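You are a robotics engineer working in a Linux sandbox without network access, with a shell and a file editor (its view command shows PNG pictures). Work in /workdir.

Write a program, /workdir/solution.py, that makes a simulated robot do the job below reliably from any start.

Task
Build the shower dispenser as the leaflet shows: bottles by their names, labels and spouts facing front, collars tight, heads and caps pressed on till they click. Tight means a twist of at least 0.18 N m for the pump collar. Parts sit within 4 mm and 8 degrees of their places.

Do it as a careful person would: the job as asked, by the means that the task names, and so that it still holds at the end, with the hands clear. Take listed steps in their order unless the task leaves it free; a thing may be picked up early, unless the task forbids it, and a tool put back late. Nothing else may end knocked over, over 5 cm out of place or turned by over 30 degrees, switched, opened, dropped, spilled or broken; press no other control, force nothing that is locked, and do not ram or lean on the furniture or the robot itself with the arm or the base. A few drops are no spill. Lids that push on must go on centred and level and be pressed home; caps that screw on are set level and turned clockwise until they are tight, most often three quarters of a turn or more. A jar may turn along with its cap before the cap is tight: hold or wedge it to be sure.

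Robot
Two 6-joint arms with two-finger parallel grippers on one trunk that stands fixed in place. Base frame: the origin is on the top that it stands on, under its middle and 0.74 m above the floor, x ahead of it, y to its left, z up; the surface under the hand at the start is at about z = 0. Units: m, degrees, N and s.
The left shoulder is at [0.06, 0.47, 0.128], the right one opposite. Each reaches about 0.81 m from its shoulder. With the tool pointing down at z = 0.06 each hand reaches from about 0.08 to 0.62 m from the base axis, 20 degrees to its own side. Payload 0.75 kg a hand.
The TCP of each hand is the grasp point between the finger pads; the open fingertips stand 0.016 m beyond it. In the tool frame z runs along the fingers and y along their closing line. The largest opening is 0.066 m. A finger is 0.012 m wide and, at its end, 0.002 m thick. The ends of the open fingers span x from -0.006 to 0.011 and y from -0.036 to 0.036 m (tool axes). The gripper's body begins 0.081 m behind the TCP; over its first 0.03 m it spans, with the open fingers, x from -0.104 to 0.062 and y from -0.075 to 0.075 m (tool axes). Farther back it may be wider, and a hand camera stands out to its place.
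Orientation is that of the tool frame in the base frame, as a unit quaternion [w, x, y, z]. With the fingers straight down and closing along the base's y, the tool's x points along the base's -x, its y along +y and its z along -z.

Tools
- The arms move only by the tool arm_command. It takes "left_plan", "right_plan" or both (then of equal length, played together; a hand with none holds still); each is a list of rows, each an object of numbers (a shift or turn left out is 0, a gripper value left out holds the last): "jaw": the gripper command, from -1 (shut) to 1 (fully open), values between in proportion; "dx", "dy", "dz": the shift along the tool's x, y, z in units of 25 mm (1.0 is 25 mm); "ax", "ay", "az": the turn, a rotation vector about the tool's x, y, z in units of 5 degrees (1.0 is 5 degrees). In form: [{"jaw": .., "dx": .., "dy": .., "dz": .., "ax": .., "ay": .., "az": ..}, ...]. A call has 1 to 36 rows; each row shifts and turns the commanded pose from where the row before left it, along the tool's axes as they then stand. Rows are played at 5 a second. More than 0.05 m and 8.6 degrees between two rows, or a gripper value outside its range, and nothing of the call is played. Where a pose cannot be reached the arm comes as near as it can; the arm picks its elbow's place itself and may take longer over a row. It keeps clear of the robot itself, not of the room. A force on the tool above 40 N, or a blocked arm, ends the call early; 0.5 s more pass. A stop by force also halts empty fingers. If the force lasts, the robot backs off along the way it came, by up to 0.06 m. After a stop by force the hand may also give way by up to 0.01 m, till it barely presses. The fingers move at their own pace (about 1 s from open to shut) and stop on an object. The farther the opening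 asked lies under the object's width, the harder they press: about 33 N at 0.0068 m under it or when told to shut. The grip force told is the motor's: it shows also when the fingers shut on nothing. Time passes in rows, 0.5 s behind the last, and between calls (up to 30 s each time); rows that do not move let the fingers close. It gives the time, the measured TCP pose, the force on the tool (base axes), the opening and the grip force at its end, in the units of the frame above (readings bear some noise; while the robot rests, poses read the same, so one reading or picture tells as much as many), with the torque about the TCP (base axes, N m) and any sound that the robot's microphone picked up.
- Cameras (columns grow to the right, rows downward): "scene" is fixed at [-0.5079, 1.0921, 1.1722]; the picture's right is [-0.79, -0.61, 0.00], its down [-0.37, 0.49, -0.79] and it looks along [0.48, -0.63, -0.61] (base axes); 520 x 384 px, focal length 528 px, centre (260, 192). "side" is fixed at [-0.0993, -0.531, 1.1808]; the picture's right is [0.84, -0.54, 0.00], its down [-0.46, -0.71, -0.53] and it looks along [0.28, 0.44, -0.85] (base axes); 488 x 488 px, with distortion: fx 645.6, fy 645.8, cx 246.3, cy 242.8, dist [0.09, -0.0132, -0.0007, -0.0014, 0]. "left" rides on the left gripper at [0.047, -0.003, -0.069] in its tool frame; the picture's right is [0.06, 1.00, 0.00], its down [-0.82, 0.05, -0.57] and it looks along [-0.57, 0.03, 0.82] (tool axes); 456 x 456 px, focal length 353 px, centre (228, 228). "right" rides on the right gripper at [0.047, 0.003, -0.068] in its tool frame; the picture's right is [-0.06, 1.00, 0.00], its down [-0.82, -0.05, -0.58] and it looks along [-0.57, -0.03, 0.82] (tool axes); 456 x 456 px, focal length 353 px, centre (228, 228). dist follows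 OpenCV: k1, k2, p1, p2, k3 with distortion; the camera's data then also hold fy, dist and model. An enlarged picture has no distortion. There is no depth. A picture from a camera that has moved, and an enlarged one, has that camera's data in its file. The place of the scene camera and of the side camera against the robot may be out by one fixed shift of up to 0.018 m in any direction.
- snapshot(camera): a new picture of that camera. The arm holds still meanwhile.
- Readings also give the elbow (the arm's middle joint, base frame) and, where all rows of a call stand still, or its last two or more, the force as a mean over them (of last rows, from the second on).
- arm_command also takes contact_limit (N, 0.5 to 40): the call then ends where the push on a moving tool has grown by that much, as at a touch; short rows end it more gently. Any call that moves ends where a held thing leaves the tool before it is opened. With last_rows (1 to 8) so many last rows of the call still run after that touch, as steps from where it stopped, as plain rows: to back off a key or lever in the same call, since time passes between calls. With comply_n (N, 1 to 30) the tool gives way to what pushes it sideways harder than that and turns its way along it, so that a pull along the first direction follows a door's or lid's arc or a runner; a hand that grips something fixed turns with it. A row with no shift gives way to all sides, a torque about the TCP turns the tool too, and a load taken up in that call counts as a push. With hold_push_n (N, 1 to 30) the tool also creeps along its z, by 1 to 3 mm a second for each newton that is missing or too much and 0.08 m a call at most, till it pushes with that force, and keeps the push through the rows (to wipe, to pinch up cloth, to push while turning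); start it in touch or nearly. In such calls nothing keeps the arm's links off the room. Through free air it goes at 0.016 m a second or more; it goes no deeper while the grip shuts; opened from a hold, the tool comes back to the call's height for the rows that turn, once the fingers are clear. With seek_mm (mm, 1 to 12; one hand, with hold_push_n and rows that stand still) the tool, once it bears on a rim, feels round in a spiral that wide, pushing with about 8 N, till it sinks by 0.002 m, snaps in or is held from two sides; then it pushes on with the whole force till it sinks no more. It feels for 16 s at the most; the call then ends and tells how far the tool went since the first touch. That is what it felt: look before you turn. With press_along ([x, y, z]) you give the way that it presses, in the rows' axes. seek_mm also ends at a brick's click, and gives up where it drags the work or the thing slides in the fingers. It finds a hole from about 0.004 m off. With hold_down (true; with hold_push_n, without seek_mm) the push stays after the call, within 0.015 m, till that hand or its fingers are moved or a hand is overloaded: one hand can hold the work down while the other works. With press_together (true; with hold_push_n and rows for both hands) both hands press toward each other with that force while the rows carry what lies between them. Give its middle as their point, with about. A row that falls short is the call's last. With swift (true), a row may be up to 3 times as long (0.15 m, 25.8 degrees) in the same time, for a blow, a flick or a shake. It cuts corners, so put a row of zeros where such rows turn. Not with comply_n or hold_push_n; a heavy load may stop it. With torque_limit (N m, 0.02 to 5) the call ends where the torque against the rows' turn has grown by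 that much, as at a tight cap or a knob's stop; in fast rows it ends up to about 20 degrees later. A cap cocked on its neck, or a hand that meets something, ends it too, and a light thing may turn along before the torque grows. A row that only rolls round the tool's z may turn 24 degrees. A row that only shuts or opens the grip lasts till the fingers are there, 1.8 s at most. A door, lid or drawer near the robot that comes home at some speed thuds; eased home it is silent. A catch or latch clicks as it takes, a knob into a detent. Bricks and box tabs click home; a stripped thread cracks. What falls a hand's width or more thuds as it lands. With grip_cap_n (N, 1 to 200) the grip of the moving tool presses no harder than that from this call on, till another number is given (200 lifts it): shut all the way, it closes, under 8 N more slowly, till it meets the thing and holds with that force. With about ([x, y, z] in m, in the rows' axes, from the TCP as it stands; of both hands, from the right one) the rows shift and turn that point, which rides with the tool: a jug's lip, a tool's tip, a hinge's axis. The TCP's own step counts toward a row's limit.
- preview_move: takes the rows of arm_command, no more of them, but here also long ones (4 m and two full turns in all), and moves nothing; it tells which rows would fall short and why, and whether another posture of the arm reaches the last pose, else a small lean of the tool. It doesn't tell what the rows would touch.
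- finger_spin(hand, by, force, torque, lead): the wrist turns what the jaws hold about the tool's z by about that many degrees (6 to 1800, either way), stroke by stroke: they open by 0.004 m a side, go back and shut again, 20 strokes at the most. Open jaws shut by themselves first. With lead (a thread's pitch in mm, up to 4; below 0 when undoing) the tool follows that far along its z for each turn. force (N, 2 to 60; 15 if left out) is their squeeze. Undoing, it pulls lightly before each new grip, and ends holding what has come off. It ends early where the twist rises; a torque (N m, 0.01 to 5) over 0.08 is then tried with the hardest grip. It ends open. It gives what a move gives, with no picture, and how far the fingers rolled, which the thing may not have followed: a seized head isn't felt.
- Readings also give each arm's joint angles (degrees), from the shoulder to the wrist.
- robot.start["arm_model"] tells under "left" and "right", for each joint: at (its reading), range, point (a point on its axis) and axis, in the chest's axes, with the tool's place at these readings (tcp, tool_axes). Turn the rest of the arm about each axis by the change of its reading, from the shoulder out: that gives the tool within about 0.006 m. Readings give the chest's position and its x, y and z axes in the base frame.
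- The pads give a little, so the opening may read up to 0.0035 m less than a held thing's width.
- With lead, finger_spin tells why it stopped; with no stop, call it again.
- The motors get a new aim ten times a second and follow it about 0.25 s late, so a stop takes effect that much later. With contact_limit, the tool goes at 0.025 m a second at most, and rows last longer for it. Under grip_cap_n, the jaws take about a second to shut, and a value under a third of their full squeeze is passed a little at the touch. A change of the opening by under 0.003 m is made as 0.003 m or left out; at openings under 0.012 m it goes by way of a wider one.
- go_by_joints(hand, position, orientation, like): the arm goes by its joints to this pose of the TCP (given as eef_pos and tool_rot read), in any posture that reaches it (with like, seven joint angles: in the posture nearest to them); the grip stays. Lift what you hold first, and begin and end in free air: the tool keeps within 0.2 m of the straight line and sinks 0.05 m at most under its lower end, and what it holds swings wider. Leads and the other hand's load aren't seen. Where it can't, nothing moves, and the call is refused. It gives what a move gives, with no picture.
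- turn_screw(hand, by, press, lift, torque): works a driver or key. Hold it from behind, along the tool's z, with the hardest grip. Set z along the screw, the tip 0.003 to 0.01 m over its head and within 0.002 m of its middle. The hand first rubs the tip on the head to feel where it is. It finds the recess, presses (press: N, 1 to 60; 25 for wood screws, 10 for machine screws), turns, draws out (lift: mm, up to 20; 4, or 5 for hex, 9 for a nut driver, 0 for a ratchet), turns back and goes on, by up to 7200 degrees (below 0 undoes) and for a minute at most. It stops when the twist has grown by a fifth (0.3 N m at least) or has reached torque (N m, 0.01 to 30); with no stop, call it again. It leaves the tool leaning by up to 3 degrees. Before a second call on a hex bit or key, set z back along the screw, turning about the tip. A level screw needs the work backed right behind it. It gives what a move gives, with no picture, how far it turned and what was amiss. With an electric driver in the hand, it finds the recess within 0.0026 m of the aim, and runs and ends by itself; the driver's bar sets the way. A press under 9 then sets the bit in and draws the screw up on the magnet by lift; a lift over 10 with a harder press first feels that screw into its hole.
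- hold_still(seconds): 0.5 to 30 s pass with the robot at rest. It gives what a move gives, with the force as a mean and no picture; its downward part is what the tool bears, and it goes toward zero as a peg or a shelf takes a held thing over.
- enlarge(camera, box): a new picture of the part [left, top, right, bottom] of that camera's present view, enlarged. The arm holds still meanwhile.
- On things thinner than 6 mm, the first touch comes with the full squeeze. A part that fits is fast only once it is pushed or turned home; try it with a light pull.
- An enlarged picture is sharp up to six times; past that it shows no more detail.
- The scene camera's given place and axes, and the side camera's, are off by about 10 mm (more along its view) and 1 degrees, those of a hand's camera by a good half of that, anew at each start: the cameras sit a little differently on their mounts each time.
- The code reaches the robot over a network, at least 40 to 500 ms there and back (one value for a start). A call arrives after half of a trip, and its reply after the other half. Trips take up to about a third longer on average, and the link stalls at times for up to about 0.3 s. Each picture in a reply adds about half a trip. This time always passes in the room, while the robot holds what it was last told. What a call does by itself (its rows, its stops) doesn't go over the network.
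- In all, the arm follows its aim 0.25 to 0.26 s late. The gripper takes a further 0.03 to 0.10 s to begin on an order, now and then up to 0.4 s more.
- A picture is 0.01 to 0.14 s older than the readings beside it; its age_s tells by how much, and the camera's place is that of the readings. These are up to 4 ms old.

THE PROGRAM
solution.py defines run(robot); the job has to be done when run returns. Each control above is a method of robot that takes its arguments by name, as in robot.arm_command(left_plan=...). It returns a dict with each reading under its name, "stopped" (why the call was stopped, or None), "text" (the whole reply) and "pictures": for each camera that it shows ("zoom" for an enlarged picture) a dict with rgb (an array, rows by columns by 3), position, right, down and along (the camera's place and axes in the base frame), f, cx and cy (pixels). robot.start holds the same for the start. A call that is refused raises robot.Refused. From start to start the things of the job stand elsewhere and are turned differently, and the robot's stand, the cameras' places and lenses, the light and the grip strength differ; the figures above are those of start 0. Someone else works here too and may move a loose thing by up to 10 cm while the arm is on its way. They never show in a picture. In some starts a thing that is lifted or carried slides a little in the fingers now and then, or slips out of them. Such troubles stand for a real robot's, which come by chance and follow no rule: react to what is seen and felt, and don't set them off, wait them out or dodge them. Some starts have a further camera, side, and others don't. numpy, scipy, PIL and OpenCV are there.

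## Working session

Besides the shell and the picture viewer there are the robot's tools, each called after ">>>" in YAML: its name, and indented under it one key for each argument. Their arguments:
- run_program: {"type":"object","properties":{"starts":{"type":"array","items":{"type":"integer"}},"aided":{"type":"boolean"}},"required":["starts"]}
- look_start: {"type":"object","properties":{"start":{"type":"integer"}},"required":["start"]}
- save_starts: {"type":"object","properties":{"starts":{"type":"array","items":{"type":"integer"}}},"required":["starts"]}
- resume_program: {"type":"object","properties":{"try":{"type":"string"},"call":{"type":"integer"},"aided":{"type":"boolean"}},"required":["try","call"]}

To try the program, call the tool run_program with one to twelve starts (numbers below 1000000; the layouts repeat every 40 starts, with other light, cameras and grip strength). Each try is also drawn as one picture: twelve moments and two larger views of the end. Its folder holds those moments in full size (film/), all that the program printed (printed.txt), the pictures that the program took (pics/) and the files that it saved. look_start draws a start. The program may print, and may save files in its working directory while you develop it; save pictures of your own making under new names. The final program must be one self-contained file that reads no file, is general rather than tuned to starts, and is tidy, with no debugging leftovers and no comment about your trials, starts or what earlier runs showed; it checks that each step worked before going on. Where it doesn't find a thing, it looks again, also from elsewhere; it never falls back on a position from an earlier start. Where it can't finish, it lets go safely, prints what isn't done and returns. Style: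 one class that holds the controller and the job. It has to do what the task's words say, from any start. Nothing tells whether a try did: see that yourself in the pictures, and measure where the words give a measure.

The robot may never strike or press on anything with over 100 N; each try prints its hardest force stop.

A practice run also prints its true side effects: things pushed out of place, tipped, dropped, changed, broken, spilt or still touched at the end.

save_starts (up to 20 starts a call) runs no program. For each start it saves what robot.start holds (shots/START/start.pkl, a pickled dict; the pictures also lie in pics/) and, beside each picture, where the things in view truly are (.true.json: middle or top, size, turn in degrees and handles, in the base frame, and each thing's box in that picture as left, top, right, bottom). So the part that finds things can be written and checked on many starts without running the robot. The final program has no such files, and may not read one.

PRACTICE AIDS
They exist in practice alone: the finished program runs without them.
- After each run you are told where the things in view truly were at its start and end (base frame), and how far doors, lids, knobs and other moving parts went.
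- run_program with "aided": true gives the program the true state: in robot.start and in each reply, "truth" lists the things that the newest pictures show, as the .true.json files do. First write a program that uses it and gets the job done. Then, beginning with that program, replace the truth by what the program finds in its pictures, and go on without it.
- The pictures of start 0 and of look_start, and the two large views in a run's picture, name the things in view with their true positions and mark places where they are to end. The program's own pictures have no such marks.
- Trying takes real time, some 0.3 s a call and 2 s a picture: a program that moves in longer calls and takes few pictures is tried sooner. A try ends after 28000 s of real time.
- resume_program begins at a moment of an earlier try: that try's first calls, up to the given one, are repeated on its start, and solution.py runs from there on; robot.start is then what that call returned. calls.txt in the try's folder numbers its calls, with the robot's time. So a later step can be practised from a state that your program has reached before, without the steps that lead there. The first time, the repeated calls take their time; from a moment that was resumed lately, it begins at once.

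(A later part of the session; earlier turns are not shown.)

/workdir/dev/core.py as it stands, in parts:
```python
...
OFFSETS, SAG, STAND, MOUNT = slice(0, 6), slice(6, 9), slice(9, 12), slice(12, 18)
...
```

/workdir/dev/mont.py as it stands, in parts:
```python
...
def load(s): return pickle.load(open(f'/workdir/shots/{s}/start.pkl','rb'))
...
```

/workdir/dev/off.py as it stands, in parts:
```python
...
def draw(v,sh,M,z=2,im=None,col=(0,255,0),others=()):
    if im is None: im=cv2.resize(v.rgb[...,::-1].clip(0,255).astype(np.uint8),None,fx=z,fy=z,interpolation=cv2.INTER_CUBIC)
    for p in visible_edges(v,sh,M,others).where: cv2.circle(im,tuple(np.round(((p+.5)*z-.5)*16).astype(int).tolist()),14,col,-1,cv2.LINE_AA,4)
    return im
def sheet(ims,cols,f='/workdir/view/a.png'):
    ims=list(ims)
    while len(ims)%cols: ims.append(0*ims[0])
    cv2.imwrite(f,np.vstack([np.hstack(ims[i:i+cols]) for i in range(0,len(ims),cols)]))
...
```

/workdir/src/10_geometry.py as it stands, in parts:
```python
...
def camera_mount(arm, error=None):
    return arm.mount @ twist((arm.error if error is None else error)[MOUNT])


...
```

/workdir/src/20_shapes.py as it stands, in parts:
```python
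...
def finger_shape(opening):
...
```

```bash
cd /workdir; cat src/00_head.py src/10_geometry.py src/20_shapes.py
```

```text
"""Builds the shower dispenser with two arms and their hand cameras."""
import itertools
import math
from types import SimpleNamespace as Record

import cv2
import numpy as np
from numpy.linalg import inv, norm, solve
from scipy.spatial.transform import Rotation


# ---------------------------------------------------------------- geometry


def turn(axis, degrees):
    """Pose that turns about the x (0), y (1) or z (2) axis."""
    c, s = math.cos(math.radians(degrees)), math.sin(math.radians(degrees))
    i, j = (axis + 1) % 3, (axis + 2) % 3
    pose = np.eye(4)
    pose[i, i], pose[i, j], pose[j, i], pose[j, j] = c, -s, s, c
    return pose


def at(x=0.0, y=0.0, z=0.0, yaw=0.0):
    pose = turn(2, yaw)
    pose[:3, 3] = x, y, z
    return pose


def frame(rotation, position):
    pose = np.eye(4)
    pose[:3, :3], pose[:3, 3] = rotation[:3, :3], position
    return pose


def inverse(pose):
    return frame(pose[:3, :3].T, -pose[:3, :3].T @ pose[:3, 3])


def apply(pose, points):
    return np.asarray(points) @ pose[:3, :3].T + pose[:3, 3]


def twist(x):
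    """Pose from a shift and a rotation vector."""
    return frame(cv2.Rodrigues(np.asarray(x[3:], float))[0], x[:3])


def untwist(pose):
    return np.concatenate([pose[:3, 3], Rotation.from_matrix(pose[:3, :3]).as_rotvec()])


def bearing(vector):
    return math.degrees(math.atan2(vector[1], vector[0]))


def wrap(degrees):
    return (degrees + 180) % 360 - 180


def tilt(pose):
    return math.degrees(math.acos(np.clip(pose[2, 2], -1, 1)))


def apart(a, b):
    """Level distance between two poses."""
    return norm(a[:2, 3] - b[:2, 3])


def hand_pose(position, heading, lean=0.0, toward=None):
    """Fingers down, the camera looking along heading, the fingers leant toward a bearing."""
    toward = heading if toward is None else toward
    return at(*position, toward) @ turn(1, -lean) @ turn(2, heading - toward) @ turn(1, 180)


# -------------------------------------------------------------- kinematics

UPPER_ARM, FOREARM, HAND, CRANK = 0.30585, 0.3, 0.1997, 11.227

# What an arm's readings leave out: joint offsets (degrees), sag of shoulder, elbow and
# wrist (degrees), the shift of its stand, and the shift and turn of its camera.
OFFSETS, SAG, STAND, MOUNT = slice(0, 6), slice(6, 9), slice(9, 12), slice(12, 18)
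ERROR_SPREAD = np.array([5, 1.5, 1.5, 3, 3, 3, 0.5, 0.5, 0.5, 0.05, 0.05, 0.01,
                         0.006, 0.006, 0.012, 0.012, 0.012, 0.012])


def forward(q):
    """Pose of the tool, seen from the shoulder, at these joint angles."""
    upper = turn(2, q[0]) @ turn(1, q[1] + CRANK) @ at(z=UPPER_ARM)
    fore = upper @ turn(1, q[2] - CRANK) @ at(z=FOREARM, yaw=q[3])
    return fore @ turn(1, q[4]) @ at(z=HAND, yaw=q[5])


def backward(pose):
    """Joint angles for a tool pose seen from the shoulder; out of reach, the arm is straight."""
    wrist = pose[:3, 3] - HAND * pose[:3, 2]
    span = min(norm(wrist), UPPER_ARM + FOREARM - 1e-6)
    bend = math.acos((span**2 - UPPER_ARM**2 - FOREARM**2) / (2 * UPPER_ARM * FOREARM))
    rise = math.acos((span**2 + UPPER_ARM**2 - FOREARM**2) / (2 * UPPER_ARM * span))
    waist = bearing(wrist)
    shoulder = math.degrees(math.atan2(math.hypot(*wrist[:2]), wrist[2]) - rise) - CRANK
    elbow = math.degrees(bend) + CRANK
    rest = (turn(2, waist) @ turn(1, shoulder + elbow))[:3, :3].T @ pose[:3, :3]
    return np.array([waist, shoulder, elbow, bearing(rest[:, 2]), tilt(rest),
                     bearing([-rest[2, 0], rest[2, 1]])])


def joint_errors(q, error):
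    upper, fore, hand = np.sin(np.radians([q[1] + CRANK, q[1] + q[2], q[1] + q[2] + q[4]]))
    sag = error[SAG] * [upper + 0.6 * fore, fore + 0.2 * hand, hand]
    return error[OFFSETS] + [0, sag[0], sag[1], 0, sag[2], 0]


def tool_pose(arm, q, error=None):
    """Where the tool truly is when the motors read q."""
    error = arm.error if error is None else error
    return at(*(arm.shoulder + error[STAND])) @ forward(q + joint_errors(q, error))


def camera_mount(arm, error=None):
    return arm.mount @ twist((arm.error if error is None else error)[MOUNT])


def motor_angles(arm, pose):
    """What the motors read when the tool is truly at this pose."""
    q = backward(at(*-(arm.shoulder + arm.error[STAND])) @ pose)
    return q - joint_errors(q - arm.error[OFFSETS], arm.error)


def jacobian(arm, q, point):
    """Shift (m) and turn (rad) of a point of the tool, in the room, per degree of each joint."""
    here = tool_pose(arm, q) @ at(*point)
    steps = [untwist(inverse(here) @ tool_pose(arm, q + 0.01 * e) @ at(*point)) for e in np.eye(6)]
    return np.kron(np.eye(2), here[:3, :3]) @ np.array(steps).T / 0.01


def calibrate(arm):
    """Fit the arm's errors to all that its camera has told of its own place."""
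    def misfit(error):
        mount = camera_mount(arm, error)
        rows = []
        for q, camera, landmark, weight in arm.sightings:
            expected = mount if q is None else tool_pose(arm, q, error) @ mount
            rows.append(weight @ untwist(inverse(landmark) @ expected @ inverse(camera) @ landmark))
        return np.array(rows)

    for _ in range(4):
        now = misfit(arm.error)
        trust = 1 / np.sqrt(1 + (now**2).sum(1, keepdims=True) / 25)
        slope = np.array([((misfit(arm.error + 1e-4 * step) - now) * trust).ravel() / 1e-4
                          for step in np.diag(ERROR_SPREAD)]).T
        pull = slope.T @ (now * trust).ravel() + arm.error / ERROR_SPREAD
        arm.error = arm.error - ERROR_SPREAD * solve(slope.T @ slope + np.eye(len(pull)), pull)
    return norm(misfit(arm.error), axis=1)


# ------------------------------------------------------------------ shapes
# A shape has solids (boxes and rods), which hide and obstruct, and edges to look for in
# pictures: rows of a point, its tangent and a sign. With sign 1 the side left of the
# tangent (the inside of a loop seen from above) is the brighter, with -1 the darker.


def line(a, b, count, sign=0):
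    a, b = np.array(a, float), np.array(b, float)
    points = a + (b - a) * (np.arange(count)[:, None] + 0.5) / count
    return np.hstack([points, np.tile([*(b - a) / norm(b - a), sign], (count, 1))])


def rectangle(x0, x1, y0, y1, z, along_x, along_y, sign=0):
    corners = [(x0, y0, z), (x1, y0, z), (x1, y1, z), (x0, y1, z), (x0, y0, z)]
    return np.vstack([line(corners[i], corners[i + 1], along_y if i % 2 else along_x, sign)
                      for i in range(4)])


def ring(x, y, z, radius, count, sign=0):
    angle = np.arange(count) * 2 * np.pi / count
    c, s, one = np.cos(angle), np.sin(angle), np.ones(count)
    return np.c_[x + radius * c, y + radius * s, z * one, -s, c, 0 * one, sign * one]


def box(x0, x1, y0, y1, z0, z1):
    return np.array([[x0, y0, z0], [x1, y1, z1]])


def rod(a, b, radius, count=0, sign=0):
    """A cylinder from a to b, with so many points on either side of its outline."""
    return np.array(a, float), np.array(b, float), radius, count, sign


def shape(edges=(), boxes=(), rods=()):
    return Record(edges=np.vstack([np.zeros((0, 7)), *edges]), boxes=list(boxes), rods=list(rods))


def outline(form, eye):
    """All edges of a shape as seen from eye, hidden or not."""
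    edges = [form.edges]
    for a, b, radius, count, sign in form.rods:
        if count:
            axis = (b - a) / norm(b - a)
            toward = eye - a - axis * ((eye - a) @ axis)
            near = min(radius / norm(toward), 1)
            toward /= norm(toward)
            aside = math.sqrt(1 - near**2) * np.cross(axis, toward)
            right, left = radius * (near * toward + aside), radius * (near * toward - aside)
            edges += [line(a + right, b + right, count, sign), line(b + left, a + left, count, sign)]
    return np.vstack(edges)


def hidden(form, eye, points, margin):
    """Which points the shape, grown by margin, hides from eye."""
    rays = points - eye + 1e-10
    result = np.zeros(len(points), bool)
    for low, high in form.boxes:
        t0, t1 = (low - margin - eye) / rays, (high + margin - eye) / rays
        result |= np.minimum(t0, t1).max(1).clip(0) < np.maximum(t0, t1).min(1).clip(None, 1)
    for a, b, radius, _, _ in form.rods:
        axis = (b - a) / norm(b - a)
        rise, height = rays @ axis, (eye - a) @ axis
        across, offset = rays - rise[:, None] * axis, eye - a - height * axis
        square, dot = (across**2).sum(1), across @ offset
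        root = np.sqrt((dot**2 - square * (offset @ offset - (radius + margin) ** 2)).clip(0))
        t0, t1 = (-margin - height) / rise, (norm(b - a) + margin - height) / rise
        enter = np.maximum((-dot - root) / square, np.minimum(t0, t1)).clip(0)
        result |= enter < np.minimum((root - dot) / square, np.maximum(t0, t1)).clip(None, 1)
    return result


def distance(form, points):
    """How far each point lies outside the shape's solids."""
    result = np.full(len(points), np.inf)
    beyond = [np.maximum(low - points, points - high) for low, high in form.boxes]
    for a, b, radius, _, _ in form.rods:
        axis, offset = (b - a) / norm(b - a), points - (a + b) / 2
        height = offset @ axis
        across = norm(offset - height[:, None] * axis, axis=1)
        beyond.append(np.stack([across - radius, abs(height) - norm(b - a) / 2], 1))
    for gaps in beyond:
        result = np.minimum(result, norm(gaps.clip(0), axis=1) + gaps.max(1).clip(None, 0))
    return result


# The base's frame lies on the table under the middle pocket, x to the back, y to the left.
DECK, PITCH, POST, SHOULDER, PIN, TROUGH = 0.016, 0.072, 0.113, 0.106, 0.125, -0.056
BASE = shape(
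    [rectangle(-0.078, 0.038, -0.125, 0.125, DECK, 20, 40),
     rectangle(-0.078, 0.038, -0.125, 0.125, 0, 8, 16, -1),
     rectangle(-0.074, -0.038, -0.1, 0.1, 0.023, 4, 16, 1),
     *[rectangle(-0.028, 0.028, y - 0.028, y + 0.028, 0.03, 8, 8, 1) for y in (-PITCH, 0, PITCH)],
     *[ring(0, y, z, r, 10) for y in (-POST, POST) for z, r in ((SHOULDER, 0.0059), (PIN, 0.0034))]],
    [box(-0.078, 0.038, -0.125, 0.125, 0, DECK), box(-0.074, -0.038, -0.1, 0.1, DECK, 0.023),
     *[box(-0.028, 0.028, y - 0.028, y + 0.028, DECK, 0.03) for y in (-PITCH, 0, PITCH)]],
    [*[rod((0, y, DECK), (0, y, SHOULDER), 0.0059, 16) for y in (-POST, POST)],
     *[rod((0, y, SHOULDER), (0, y, PIN), 0.0034, 6) for y in (-POST, POST)]])

# Corners of a finger (tool x, outward from its pad, tool z): at its tip and at its root.
FINGER_TIP = np.array([[-0.0023, 0, 0.017], [0.0079, 0, 0.017], [0.0079, 0.0015, 0.017],
                       [-0.0023, 0.0015, 0.017]])
FINGER_ROOT = np.array([[-0.0100, 0, -0.030], [0.0240, 0, -0.030], [0.0240, 0.0170, -0.030],
                        [-0.0100, 0.0170, -0.030]])


def finger_corners(opening, side):
    return [(corners + [0, opening / 2, 0]) * [1, side, 1] for corners in (FINGER_TIP, FINGER_ROOT)]


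def finger_shape(opening):
    edges = []
    for side in (1, -1):
        tip, root = finger_corners(opening, side)
        for a, b, count in ((root[2], tip[2], 30), (tip[1], tip[0], 10), (tip[0], root[0], 30)):
            edges.append(line(a, b, count, -side))
    return shape(edges)
```

```bash
cd /workdir; cat src/30_vision.py; cat dev/build.py dev/off.py dev/b1.py
```

```text
# ------------------------------------------------------------------ vision

TABLE_COLOUR = np.array([125, 155, 178], np.float32)


def camera_frame(picture):
    u, _, v = np.linalg.svd(np.c_[picture["right"], picture["down"], picture["along"]])
    return frame(u @ v, picture["position"])


def make_view(arm, picture, opening):
    """A hand camera's picture, with the motor angles and finger opening that go with it."""
    smooth = cv2.GaussianBlur(np.asarray(picture["rgb"], np.float32), (0, 0), 0.7)
    q = backward(at(*-arm.shoulder) @ camera_frame(picture) @ inverse(arm.mount))
    return place_view(Record(arm=arm, q=q, opening=opening, rgb=smooth, tone=np.log(smooth + 40),
                             f=picture["f"], centre=np.array([picture["cx"], picture["cy"]]) - 0.5,
                             colours=None))


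def place_view(view):
    """Bring the view's pose, and the part of it that the fingers leave free, up to date."""
    mount = camera_mount(view.arm)
    view.pose = tool_pose(view.arm, view.q) @ mount
    view.free = np.ones(view.rgb.shape[:2], np.uint8)
    for side in (1, -1):
        tip, root = finger_corners(view.opening, side)
        corners = pixels(view, apply(inverse(mount), np.vstack([tip, tip + 1.3 * (root - tip)])))
        cv2.fillConvexPoly(view.free, cv2.convexHull(corners.round().astype(np.int32)), 0)
    view.free = cv2.erode(view.free, np.ones((9, 9), np.uint8), borderValue=0)
    return view


def pixels(view, points):
    """Picture coordinates of points given in the camera's frame."""
    return points[..., :2] / np.maximum(points[..., 2:], 1e-3) * view.f + view.centre


def sample(image, where, method=cv2.INTER_LINEAR):
    where = where.astype(np.float32)
    return cv2.remap(image, where[..., 0], where[..., 1], method)


def visible_edges(view, form, pose, others=()):
    """Edge points of a shape that the view shows, with their pixels, normals and signs."""
    relative = inverse(view.pose) @ pose
    eye = inverse(relative)[:3, 3]
    edges = outline(form, eye)
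    points = edges[:, :3]
    where = pixels(view, apply(relative, points))
    tangent = pixels(view, apply(relative, points + 1e-4 * edges[:, 3:6])) - where
    normal = tangent[:, ::-1] * [1, -1] / (norm(tangent, axis=1, keepdims=True) + 1e-12)
    keep = (sample(view.free, where[None], cv2.INTER_NEAREST)[0] > 0)
    keep &= ~hidden(form, eye, points, -0.0001)
    for other, place in others:
        into = inverse(place) @ pose
        keep &= ~hidden(other, apply(into, eye), apply(into, points), 0.0005)
    return Record(index=np.flatnonzero(keep), points=points[keep], where=where[keep],
                  normal=normal[keep], sign=edges[keep, 6])


def nearest_edges(view, edges, reach):
    """For each edge point, how far along its normal the picture has an edge, and how clear a one."""
    steps = np.arange(-reach - 1, reach + 1.01, 0.5)
    across = edges.where[:, None] + edges.normal[:, None] * steps[:, None]
    along = edges.normal[:, None, ::-1] * [1, -1]
    profile = sum(sample(view.tone, across + k * along, cv2.INTER_CUBIC) for k in (-1.5, 0, 1.5)) / 3
    change = profile[:, 2:] - profile[:, :-2]
    inside = ((across > 3) & (across < np.array(view.free.shape[::-1]) - 4)).all(2)[:, 1:-1]
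    strength = norm(change, axis=2) * (change.sum(2) * edges.sign[:, None] >= 0) * inside
    before, here, after = strength[:, :-2], strength[:, 1:-1], strength[:, 2:]
    score = (here >= before) * (here > after) * here * np.exp(-0.5 * (steps[2:-2] / reach) ** 2)
    best = np.arange(len(score)), score.argmax(1)
    shift = 0.25 * (before - after)[best] / np.minimum((before - 2 * here + after)[best], -1e-6)
    found = score[best] > 0
    return (steps[2:-2][best[1]] + shift) * found, np.minimum(here[best] / 0.08, 1) * found


def fit(views, form, pose, spread, reaches=(6, 4, 3, 2, 2), others=(), prior=None):
    """Move a shape until its edges lie on those in the views.

    spread is how far it may leave its prior pose along (m) and about (degrees) its own axes.
    The result's quality is the share of its visible edge points that were found.
    """
    prior = pose if prior is None else prior
    stiffness = np.diag(1 / (np.r_[spread[:3], np.radians(spread[3:])] + 1e-6) ** 2)
    result = Record(pose=pose, quality=0.0, count=0, information=np.zeros((6, 6)))
    for reach in reaches:
        rows = [np.zeros((0, 8))]
        for view in views:
            edges = visible_edges(view, form, pose, others)
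            if len(edges.points):
                relative = inverse(view.pose) @ pose
                seen = apply(relative, edges.points)
                depth = -(edges.normal * seen[:, :2]).sum(1) / seen[:, 2]
                shift = np.c_[edges.normal, depth] * view.f / seen[:, 2:] @ relative[:3, :3]
                rows.append(np.column_stack([shift, np.cross(edges.points, shift),
                                             *nearest_edges(view, edges, reach)]))
        rows = np.vstack(rows)
        if len(rows) < 8:
            return result
        slope, gap, clear = rows[:, :6], rows[:, 6], rows[:, 7]
        away, step = untwist(inverse(prior) @ pose), np.zeros(6)
        for scale in (1, 0.6, 0.4, 0.3, 0.3):
            weighted = slope.T * clear / (1 + ((gap - slope @ step) / (scale * reach)) ** 2) ** 2
            step = solve(weighted @ slope + stiffness, weighted @ gap - stiffness @ away)
        pose = pose @ twist(step)
        result = Record(pose=pose, quality=np.mean(clear * (abs(gap - slope @ step) < 0.4 * reach)),
                        count=len(rows), information=weighted @ slope)
    return result


def edge_maps(view):
    """How much of an edge the picture has at each pixel, for twelve directions."""
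    gx = cv2.Sobel(view.tone, cv2.CV_32F, 1, 0, scale=1 / 8)
    gy = cv2.Sobel(view.tone, cv2.CV_32F, 0, 1, scale=1 / 8)
    xx, xy, yy = (gx * gx).sum(2), (gx * gy).sum(2), (gy * gy).sum(2)
    direction = 0.5 * np.arctan2(2 * xy, xx - yy)
    strength = (xx + yy) / (xx + yy + 0.06**2) * view.free
    return [cv2.GaussianBlur(strength * (np.cos(direction - k * np.pi / 12) ** 12 - 0.25), (0, 0), 1.5)
            for k in range(12)]


def slide(view, form, poses, reach, others=()):
    """Shift each pose across the picture to where its edges match best; the best come first."""
    maps = [np.pad(layer, reach) for layer in edge_maps(view)]
    size, scored = 2 * reach + 1, []
    for pose in poses:
        edges = visible_edges(view, form, pose, others)
        if len(edges.points) >= 8:
            layers = (np.arctan2(*edges.normal.T[::-1]) * 12 / np.pi).round().astype(int) % 12
            score = sum(maps[k][y:y + size, x:x + size]
                        for (x, y), k in zip(edges.where.round().astype(int), layers))
            down, right = np.array(np.unravel_index(score.argmax(), score.shape)) - reach
            depth = apply(inverse(view.pose) @ pose, edges.points)[:, 2].mean()
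            shift = view.pose[:3, :2] @ [right, down] * depth / view.f
            scored.append((score.max(), at(*shift) @ pose))
    return [pose for _, pose in sorted(scored, key=lambda item: -item[0])]


def table_colour(view):
    """The colour of the bare table in a view, or None where it shows too little of it."""
    colours = view.rgb[::4, ::4][view.free[::4, ::4] > 0] + 1
    red, green, blue = colours.T
    bluish = colours[(blue > 1.15 * red) & (green > 1.05 * red) & (blue > 0.98 * green) & (green > 50)]
    return np.median(bluish, 0) if len(bluish) > 600 else None


def sighting(q, view, landmark, found, slack):
    """What a fit of a thing with a known pose says of the camera's place."""
    spread = 4 * inv(found.information + np.diag([1e2] * 3 + [1.0] * 3))
    spread += np.diag(np.repeat([slack, 4 * slack], 3) ** 2)
    return q, landmark @ inverse(found.pose) @ view.pose, landmark, np.linalg.cholesky(inv(spread)).T


def sight_fingers(arm, views):
    """Find the camera's place on the hand from the fingers, which stay sharp in the mean picture."""
    mean = np.mean([view.rgb for view in views], 0)
    view = Record(tone=np.log(mean + 200) * 3, free=np.pad(np.ones_like(views[0].free)[8:, 8:], 4),
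                  f=views[0].f, centre=views[0].centre, pose=arm.mount)
    found = fit([view], finger_shape(views[0].opening), np.eye(4), (0.01,) * 3 + (0.5,) * 3,
                (60, 40, 25, 15, 8, 4, 3, 2))
    return sighting(None, view, np.eye(4), found, 0.0003), found


def sight_base(view, guess, rough):
    """Fit the base freely in one view."""
    starts = [guess]
    if rough:
        toward = (guess[:3, 3] - view.pose[:3, 3]) / norm(guess[:3, 3] - view.pose[:3, 3])
        starts = slide(view, BASE, [at(*toward * nearer) @ guess @ turn(2, yaw)
                                    for yaw in np.arange(-6, 7, 2)
                                    for nearer in np.arange(-0.03, 0.031, 0.01)], 24)[:6]
    return max((fit([view], BASE, start, (0.03,) * 3 + (6,) * 3, (6, 6, 4, 4, 3, 2, 2))
                for start in starts or [guess]), key=lambda found: found.quality)

import glob
def text(): return ''.join(open(f).read() for f in sorted(glob.glob('/workdir/src/*.py')))
def build(): open('/workdir/dev/core.py','w').write(text())
if __name__=='__main__': build()
import pickle,sys,glob
import build; build.build()
from core import *
np.set_printoptions(precision=4,suppress=True,linewidth=220)
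def read_pose(r,h):
    w,x,y,z=r[h+'_tool_rot']; return frame(Rotation.from_quat([x,y,z,w]).as_matrix(),r[h+'_eef_pos'])
def new_arm(h,e): return Record(name=h,shoulder=np.array([.06,.47 if h=='left' else -.47,.128]),error=np.zeros(18),mount=inverse(read_pose(e['r'],h))@camera_frame(e['pic']),sightings=[],table=None)
def draw(v,sh,M,z=2,im=None,col=(0,255,0),others=()):
    if im is None: im=cv2.resize(v.rgb[...,::-1].clip(0,255).astype(np.uint8),None,fx=z,fy=z,interpolation=cv2.INTER_CUBIC)
    for p in visible_edges(v,sh,M,others).where: cv2.circle(im,tuple(np.round(((p+.5)*z-.5)*16).astype(int).tolist()),14,col,-1,cv2.LINE_AA,4)
    return im
def sheet(ims,cols,f='/workdir/view/a.png'):
    ims=list(ims)
    while len(ims)%cols: ims.append(0*ims[0])
    cv2.imwrite(f,np.vstack([np.hstack(ims[i:i+cols]) for i in range(0,len(ims),cols)]))
U=np.array([1e3]*3+[57.3]*3)
from off import *
def rough(v):
    xs,ys=np.arange(.05,.5,.004),np.arange(-.35,.35,.004); X=np.stack([*np.meshgrid(xs,ys,indexing='ij'),np.full((len(xs),len(ys)),.02)],-1)
    c=np.log((v.rgb+5)/(table_colour(v)+5)); m=((c[...,0]-c[...,2]>.17)&(c[...,0]-c[...,2]<.8)&(c[...,1]<-.3)).astype(np.float32)
    uv=pixels(v,apply(inverse(v.pose),X)); e=sample((m-.5)*v.free,uv); S=cv2.blur(e,(62,29))-.5*cv2.blur(e,(72,39))*72*39/62/29
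    T=X[np.unravel_index(S.argmax(),S.shape)]; return at(T[0]+.02,T[1])
out={}
for run in sorted(glob.glob('runs/008_*')):
    L=pickle.load(open(run+'/log.pkl','rb')); base=None
    for h in('left','right'):
        E=[e for e in L if e['cam']==h]; arm=new_arm(h,E[0]); V=[make_view(arm,e['pic'],e['r'][h+'_gripper_width']) for e in E]
        s,f=sight_fingers(arm,V[:5]); arm.sightings=[s]; calibrate(arm); m0=arm.error[MOUNT].copy(); [place_view(v) for v in V]
        if base is None: base=rough(V[4])
        F=[sight_base(v,rough(v),True) for v in V[4:11]]
        arm.sightings=[sighting(v.q,v,base,f_,.0003) for v,f_ in zip(V[4:11],F) if f_.quality>.6 and f_.count>150]
        calibrate(arm); calibrate(arm); [place_view(v) for v in V]
        G=[sight_base(v,base,False) for v in V[:11]]
        arm.sightings=[sighting(v.q,v,base,f_,.0003) for v,f_ in zip(V,G) if f_.quality>.6 and f_.count>120]; m=calibrate(arm); [place_view(v) for v in V]
        print(run,h,'fing %.2f'%f.quality,np.array([x.quality for x in F]).round(2),np.array([x.quality for x in G[4:]]).round(2),m.round(1))
        print('    ',arm.error[:9].round(1),(arm.error[STAND]*1e3).round(1),(arm.error[MOUNT]*U).round(1),'fingers',(m0*U).round(1))
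        out[run,h]=(arm,V,base,E[0]['truth'])
pickle.dump({k:(a,v[11:],b,t) for k,(a,v,b,t) in out.items()},open('dev/cal.pkl','wb'))
```

```bash
cd /workdir; cat dev/lib0.py dev/collect.py dev/m.py dev/truth.py; cat solution.py
```

```text
import numpy as np, pickle, time
from scipy.spatial.transform import Rotation as Rot
np.set_printoptions(precision=4,suppress=True,linewidth=200)
def Rz(a): a=np.radians(a);c,s=np.cos(a),np.sin(a);return np.array([[c,-s,0],[s,c,0],[0,0,1.]])
def Ry(a): a=np.radians(a);c,s=np.cos(a),np.sin(a);return np.array([[c,0,s],[0,1.,0],[-s,0,c]])
def Rx(a): a=np.radians(a);c,s=np.cos(a),np.sin(a);return np.array([[1.,0,0],[0,c,-s],[0,s,c]])
SH={'left':np.array([.06,.47,.128]),'right':np.array([.06,-.47,.128])}
L1,L2,L3,OFF=.30585,.3,.1997,11.227
def fk(h,q):
    A=Rz(q[0]); e=SH[h]+A@Ry(q[1]+OFF)[:,2]*L1; F=A@Ry(q[1]+q[2]); w=e+F[:,2]*L2
    R=F@Rz(q[3])@Ry(q[4])@Rz(q[5]); return w+R[:,2]*L3,R
def ik(h,p,R):
    w=p-R[:,2]*L3-SH[h]; q0=np.degrees(np.arctan2(w[1],w[0])); r=np.hypot(w[0],w[1]); d=np.linalg.norm(w)
    if d>L1+L2-.002: raise ValueError(f'reach {d}')
    b=np.degrees(np.arccos((d*d-L1*L1-L2*L2)/(2*L1*L2))); a=np.degrees(np.arctan2(r,w[2])-np.arccos((L1*L1+d*d-L2*L2)/(2*L1*d)))
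    q1=a-OFF;q2=b+OFF; W=(Rz(q0)@Ry(q1+q2)).T@R
    return np.array([q0,q1,q2,*np.degrees([np.arctan2(W[1,2],W[0,2]),np.arccos(W[2,2]),np.arctan2(W[2,1],-W[2,0])])])
def ori(yaw=0,lean=0,toward=0):
    return Rz(toward)@Ry(-lean)@Rz(yaw-toward)@Ry(180)
def joints(r,h):
    q=np.array(r[h+'_joint angles'])[[0,1,3,4,5,6]]
    return q*(np.array([-1,1,1,-1,1,-1]) if h=='left' else 1)
def pose(r,h):
    q=r[h+'_tool_rot']; return np.array(r[h+'_eef_pos']),Rot.from_quat([*q[1:],q[0]]).as_matrix()
class Dev:
    def __init__(s,robot):
        s.robot=robot; s.r=robot.start; s.cmd={h:pose(s.r,h) for h in SH}; s.log=[]; s.truth=robot.start.get('truth')
    def rows(s,h,path,jaw=None):
        p,R=s.cmd[h]; out=[]
        for p1,R1 in path:
            d=R.T@(p1-p)/.025; a=np.degrees(Rot.from_matrix(R.T@R1).as_rotvec())/5
            out.append(dict(zip(('dx','dy','dz','ax','ay','az'),map(float,[*d,*a])))); p,R=p1,R1
        if jaw is not None: out[0]['jaw']=float(np.clip(jaw/.033-1,-1,1))
        s.cmd[h]=(p,R); return out
    def path(s,h,p1,R1,step=.03):
        p0,R0=s.cmd[h]; p1=np.array(p1,float); qa,qb=ik(h,p0,R0),ik(h,p1,R1)
        n=max(1,int(np.ceil(np.linalg.norm(p1-p0)/step)))
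        while True:
            P=[]
            for t in np.arange(1,n+1)/n:
                p=p0+(p1-p0)*t; z=R0[:,2]*(1-t)+R1[:,2]*t; z/=np.linalg.norm(z)
                q=ik(h,p,np.c_[z,z,z]); q[5]=qa[5]+(qb[5]-qa[5])*t; P.append((p,fk(h,q)[1]))
            Rs=[R0]+[x[1] for x in P]
            if max(np.degrees(Rot.from_matrix(a.T@b).magnitude()) for a,b in zip(Rs,Rs[1:]))<8.3: return P
            n+=1
    def go(s,h,p,R=None,jaw=None,step=.03,rest=1,**kw):
        R=s.cmd[h][1] if R is None else R
        rows=s.rows(h,s.path(h,p,R,step),jaw)+[{'dz':0.}]*rest
        for i in range(0,len(rows),36):
            s.r=s.robot.arm_command(**{h+'_plan':rows[i:i+36]},**kw)
            if s.r['stopped']: print('STOP',s.r['stopped']); s.cmd[h]=pose(s.r,h); break
        return s.r
    def jaw(s,h,w,**kw):
        s.r=s.robot.arm_command(**{h+'_plan':[{'jaw':float(np.clip(w/.033-1,-1,1))},{'dz':0.}]},**kw); return s.r
    def show(s,h,tag=''):
        r=s.r; p,R=pose(r,h)
        extra={k:v for k,v in r.items() if not k.startswith(('left_','right_','chest')) and k not in('text','time','truth','pictures') and v and 'joints allow' not in k}
        print(tag,'t',r['time'],p,'off',((p-s.cmd[h][0])*1e3).round(1),np.degrees(Rot.from_matrix(R@s.cmd[h][1].T).as_rotvec()).round(1),'F',r[h+'_ft_force'],r[h+'_ft_torque'],'w',r[h+'_gripper_width'],r[h+'_gripper_force'],extra)
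    def snap(s,c,tag='',box=None):
        r=s.robot.snapshot(camera=c) if box is None else s.robot.enlarge(camera=c,box=[int(b) for b in box])
        p=r['pictures'][c if box is None else 'zoom']; s.truth=r.get('truth')
        s.log.append(dict(cam=c,tag=tag,pic=p,truth=s.truth,r={k:v for k,v in s.r.items() if k not in('pictures','truth','text')})); return p
    def save(s): pickle.dump(s.log,open('log.pkl','wb'))
from lib0 import *
from vis0 import *
def run(robot):
    d=Dev(robot)
    def polar(h,az,r,z):
        sg=1 if h=='right' else -1; a=np.radians(az*sg); return SH[h]*[1,1,0]+[r*np.cos(a),r*np.sin(a),z],ori(az*sg)
    d.go('right',*polar('right',20,.22,.3),step=.045,rest=0)
    for h,sg in(('left',-1),('right',1)):
        V=[]
        for az in(-10,25,60,95):
            d.go(h,*polar(h,az,.22,.3),step=.045); V.append(View(d.snap(h,'survey')))
        xs,ys=np.arange(.05,.5,.004),np.arange(-.35,.35,.004); X=np.stack([*np.meshgrid(xs,ys,indexing='ij'),np.full((len(xs),len(ys)),.02)],-1)
        d.go(h,*polar(h,68,.3,.3),step=.045); v=View(d.snap(h,'survey'))
        g=v.rgb.astype(np.float32).mean(2); t=np.median(g[:150]); m=((g<.72*t)&(g>.2*t)).astype(np.float32)
        for q in([(0,140),(110,115),(115,195),(0,430)],[(456,140),(340,120),(330,190),(456,455)]): cv2.fillPoly(m,[np.array(q)],0)
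        e=v.sample(m,v.px(apply(inv(v.T),X))); S=cv2.blur(e,(62,29))-.5*cv2.blur(e,(72,39)); T=X[np.unravel_index(S.argmax(),S.shape)]; print(h,T)
        for roll,lean,dist in[(150,20,.33),(80,10,.33),(0,0,.31),(0,25,.40),(-80,10,.33),(-160,35,.36)]:
            az=np.degrees(np.arctan2(*(T-SH[h])[1::-1]))
            for l in range(lean,70,5):
                R=ori(az-sg*roll,l,az); p=T-R@np.array([-.45,0,.89])*dist-R@np.array([.047,0,-.069]); p[2]=max(p[2],.2)
                if np.linalg.norm(p-R[:,2]*.2-SH[h])<.58: break
            d.go(h,p,R,step=.045); d.snap(h,'tray')
        d.go(h,*polar(h,20,.22,.2),step=.045)
        for w in(.066,.04,.022): d.jaw(h,w); d.snap(h,'fing')
        d.jaw(h,.066)
    d.snap('scene','scene')
    d.save()
import sys,cv2,numpy as np,os
# usage: m.py out cols size files...
out=sys.argv[1];cols=int(sys.argv[2]);sz=int(sys.argv[3]);fs=sys.argv[4:]
ims=[]
for f in fs:
    im=cv2.imread(f); s=sz/max(im.shape[:2]); im=cv2.resize(im,None,fx=s,fy=s,interpolation=cv2.INTER_AREA if s<1 else cv2.INTER_CUBIC)
    c=np.zeros((sz,sz,3),np.uint8); c[:im.shape[0],:im.shape[1]]=im[:sz,:sz]
    cv2.putText(c,os.path.basename(f)[:-4],(3,14),0,.45,(0,0,255),1); ims.append(c)
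while len(ims)%cols: ims.append(np.zeros((sz,sz,3),np.uint8))
cv2.imwrite(out,np.vstack([np.hstack(ims[i:i+cols]) for i in range(0,len(ims),cols)]))
import json,glob,numpy as np
def things(s):
    out={}
    for f in glob.glob(f'/workdir/shots/{s}/pics/*.true.json'):
        for t in json.load(open(f))['things']:
            if 'size' in t: out[(t['name'],tuple(t['centre']))]=t
    return list(out.values())
if __name__=='__main__':
    import collections
    D=collections.defaultdict(list)
    for s in range(40):
        T=things(s)
        if len(T)!=16: print(s,len(T))
        for t in T: D[t['name']].append(t['centre']+t['size']+[t['yaw'],t['tilt']])
    np.set_printoptions(precision=3,suppress=True,linewidth=200)
    for k,v in D.items():
        v=np.array(v); print(k,len(v),'\n  ',v.min(0),'\n  ',v.max(0))
        if 'bottle' in k or 'bar' in k or 'grid' in k or 'head' in k or k=='soap pump': print('   yaw',np.sort(v[:,6]).astype(int))
    import cv2
    im=np.full((1400,1900,3),255,np.uint8)
    def P(x,y): return (int(1150-y*1700),int(1250-x*1700))
    for g in np.arange(-0.6,0.71,0.1):
        cv2.line(im,P(g,-.6),P(g,.7),(220,220,220)); cv2.line(im,P(-.1,g),P(.7,g),(220,220,220))
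        cv2.putText(im,'%.1f'%g,P(-0.05,g),0,.5,(0,0,0)); cv2.putText(im,'%.1f'%g,P(g,.66),0,.5,(0,0,0))
    col={'lock bar':(128,128,128),'drip grid':(255,0,255),'shampoo dispenser bottle':(0,140,255),'conditioner dispenser bottle':(180,180,0),'shower gel dispenser bottle':(0,160,0),'soap pump':(0,80,120),'pump collar':(255,0,0),'pump head':(0,0,0),'lock cap':(0,0,255)}
    for k,v in D.items():
        for r in v:
            if k in('lock bar','drip grid'):
                a=np.radians(r[6]);d=np.array([np.cos(a),np.sin(a)])*r[3]/2
                cv2.line(im,P(r[0]-d[0],r[1]-d[1]),P(r[0]+d[0],r[1]+d[1]),col[k],1)
            cv2.circle(im,P(r[0],r[1]),6,col.get(k,(0,255,255)),-1)
    cv2.imwrite('view/lay.png',cv2.resize(im,None,fx=.7,fy=.7,interpolation=cv2.INTER_AREA))
import sys; sys.path.insert(0,'/workdir/dev')
from collect import run
```

View /workdir/start0/pics/000_side.png

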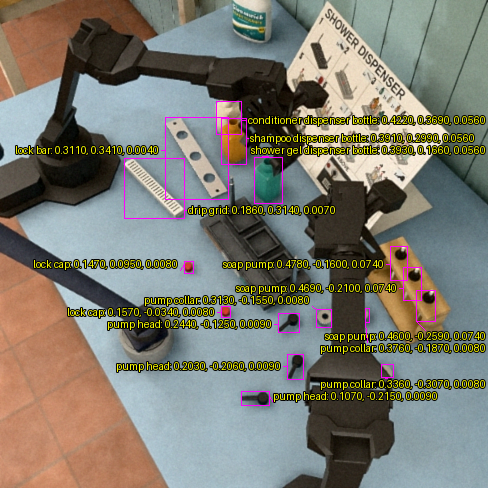

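View /workdir/start0/pics/000_scene.png

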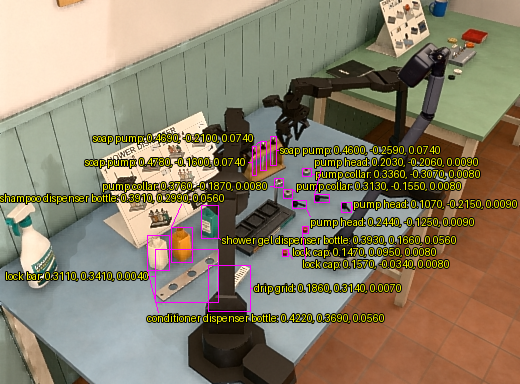

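```bash
cd /workdir; ls runs view; ls runs/008_start1 runs/008_start1/pics | head -60; python dev/m.py view/a.png 4 456 $(ls runs/008_start1/pics/*.png | head -12)
```

```text
runs:
002_start1
004_start1
005_start1
006_start8
007_start8
007_start9
008_start1
008_start16
008_start2
008_start23
008_start30
008_start7

view:
a.png
lay.png
scene_0.png
scene_18.png
scene_27.png
scene_36.png
scene_9.png
top0.png
top20.png
runs/008_start1:
calls.txt
film
film.png
log.pkl
pics
printed.txt
solution.py

runs/008_start1/pics:
000_left.json
000_left.png
000_right.json
000_right.png
000_scene.json
000_scene.png
000_side.json
000_side.png
003_left.json
003_left.png
005_left.json
005_left.png
008_left.json
008_left.png
010_left.json
010_left.png
012_left.json
012_left.png
015_left.json
015_left.png
017_left.json
017_left.png
020_left.json
020_left.png
022_left.json
022_left.png
024_left.json
024_left.png
027_left.json
027_left.png
031_left.json
031_left.png
033_left.json
033_left.png
035_left.json
035_left.png
039_right.json
039_right.png
041_right.json
041_right.png
044_right.json
044_right.png
046_right.json
046_right.png
048_right.json
048_right.png
051_right.json
051_right.png
053_right.json
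053_right.png
```

```bash
cd /workdir; python dev/m.py view/a.png 4 456 $(ls runs/008_start1/pics/0[0-3]*_left.png | sed -n '2,7p') $(ls runs/008_start1/pics/0[3-9]*_right.png | head -6)
```

```text
(no output)
```

View /workdir/view/a.png

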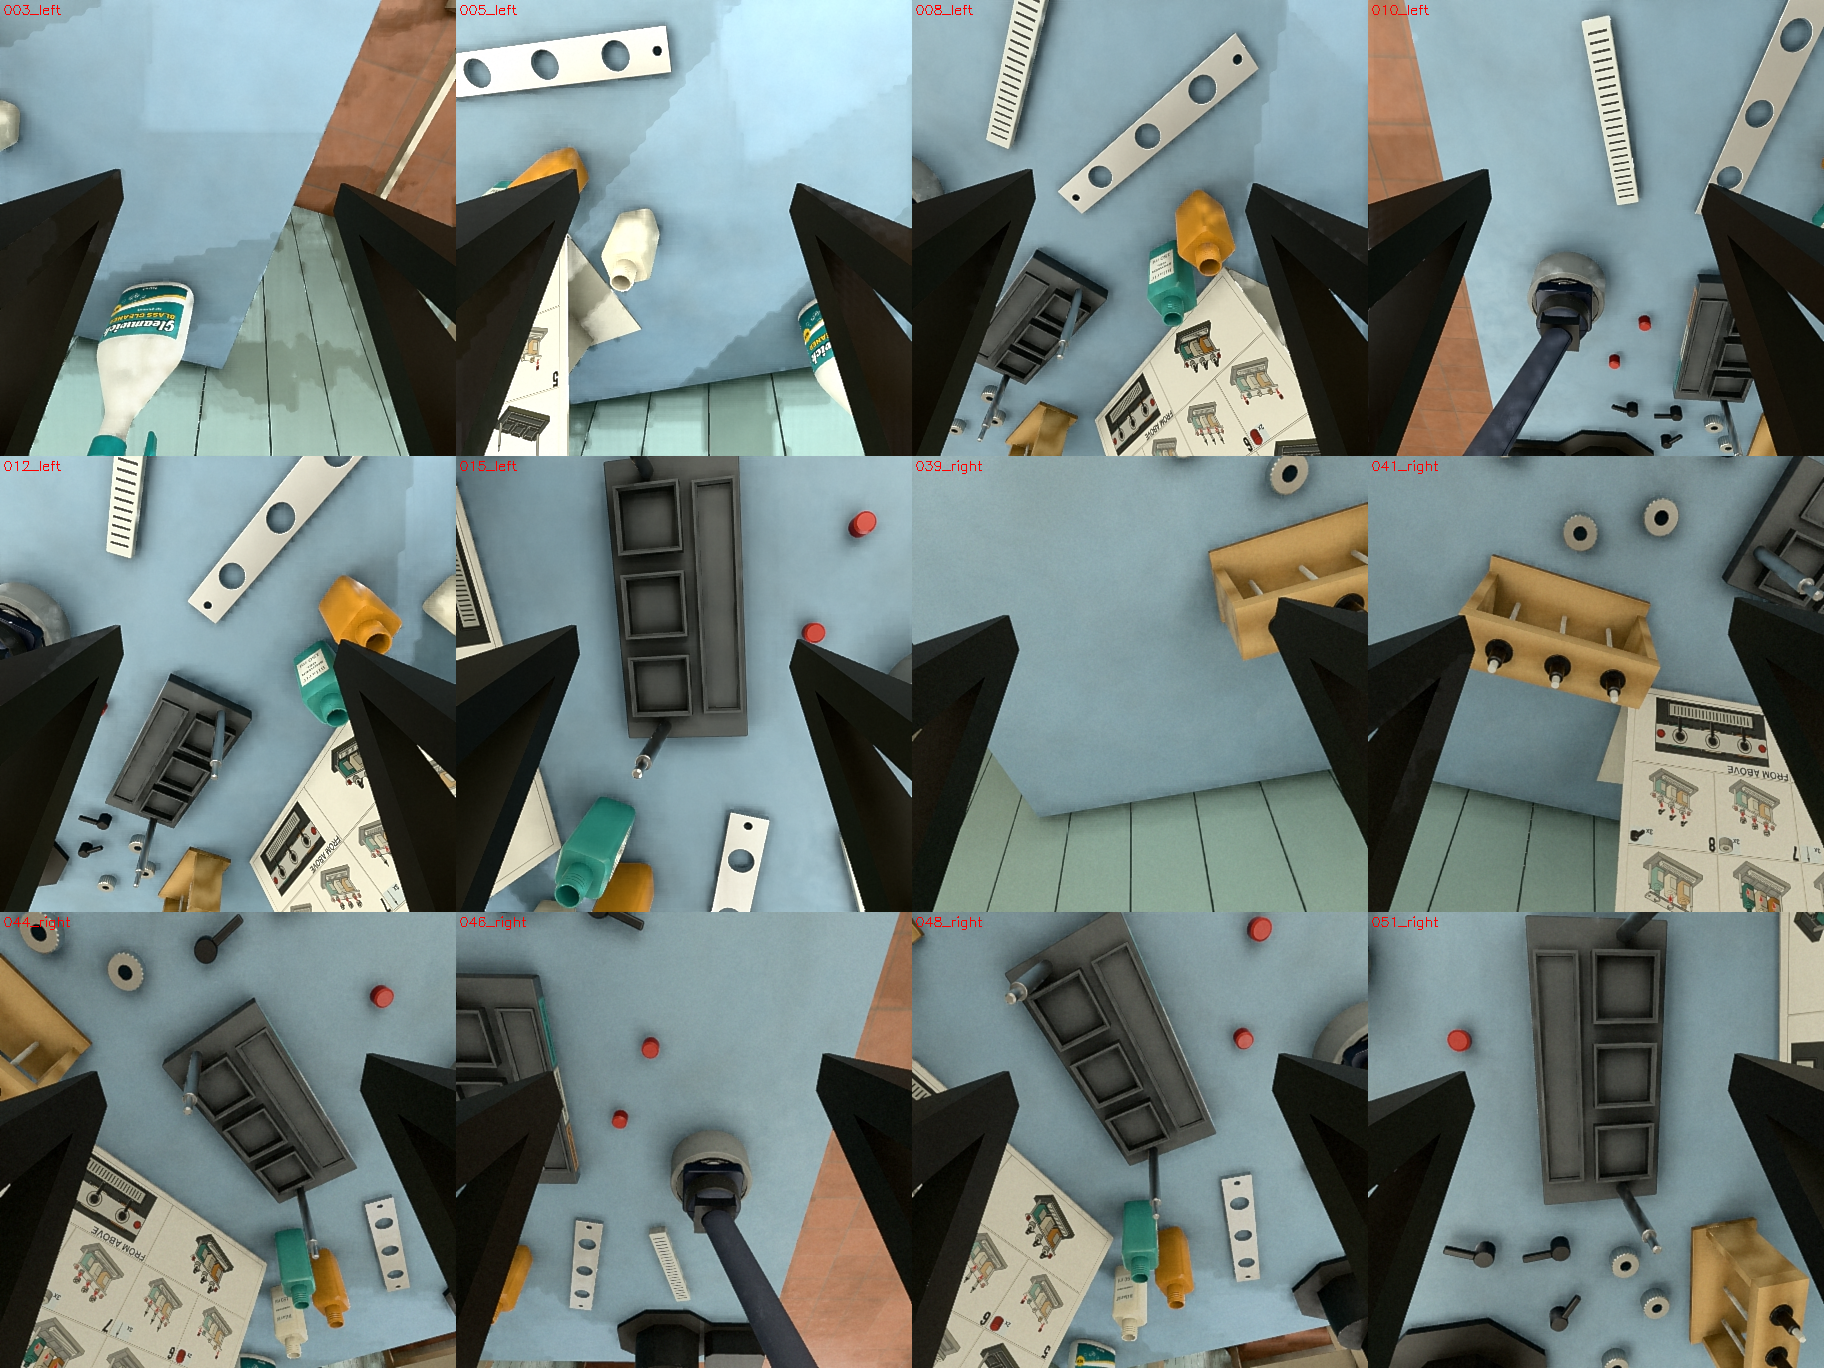

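```bash
cd /workdir; cat > dev/b2.py <<'E'
from off import *
C=pickle.load(open('dev/cal.pkl','rb'))
ims=[]
for (run,h),(arm,V,base,t) in list(C.items()):
    print(run,h,(arm.error[MOUNT]*U).round(1))
for key in list(C)[:2]:
    arm,V,base,t=C[key]
    for v in V:
        v.pose=camera_mount(arm); v.free[:]=1; v.rgb=(v.rgb/255)**.5*255
        ims.append(draw(v,finger_shape(v.opening),np.eye(4),z=1.4))
sheet(ims,3)
E
python dev/b2.py
```

```text
runs/008_start1 left [ -1.3  -1.7 -12.7   0.4   0.2   0. ]
runs/008_start1 right [-1.5  0.6  6.6 -0.6  0.4  0.3]
runs/008_start16 left [-2.9 -1.7  2.9 -0.   0.1  0.1]
runs/008_start16 right [ -0.1  -2.4 -10.4  -0.   -0.2   0. ]
runs/008_start2 left [ 1.1  5.  -2.6 -0.3  0.2  0. ]
runs/008_start2 right [-3.2 -3.   0.5 -0.1  0.1  0.2]
runs/008_start23 left [-5.8 -3.7  1.8  0.4  0.8  0.5]
runs/008_start23 right [ 6.4  3.2 22.   0.1  0.3  0.1]
runs/008_start30 left [-0.9  1.2 12.6 -0.3  0.3  0.2]
runs/008_start30 right [ 0.4  3.1 -5.2 -0.3 -0.2 -0.1]
runs/008_start7 left [-1.3 -4.3  5.  -0.   0.3  0.3]
runs/008_start7 right [-0.9  4.2 10.1  0.3 -0.1  0.1]
```

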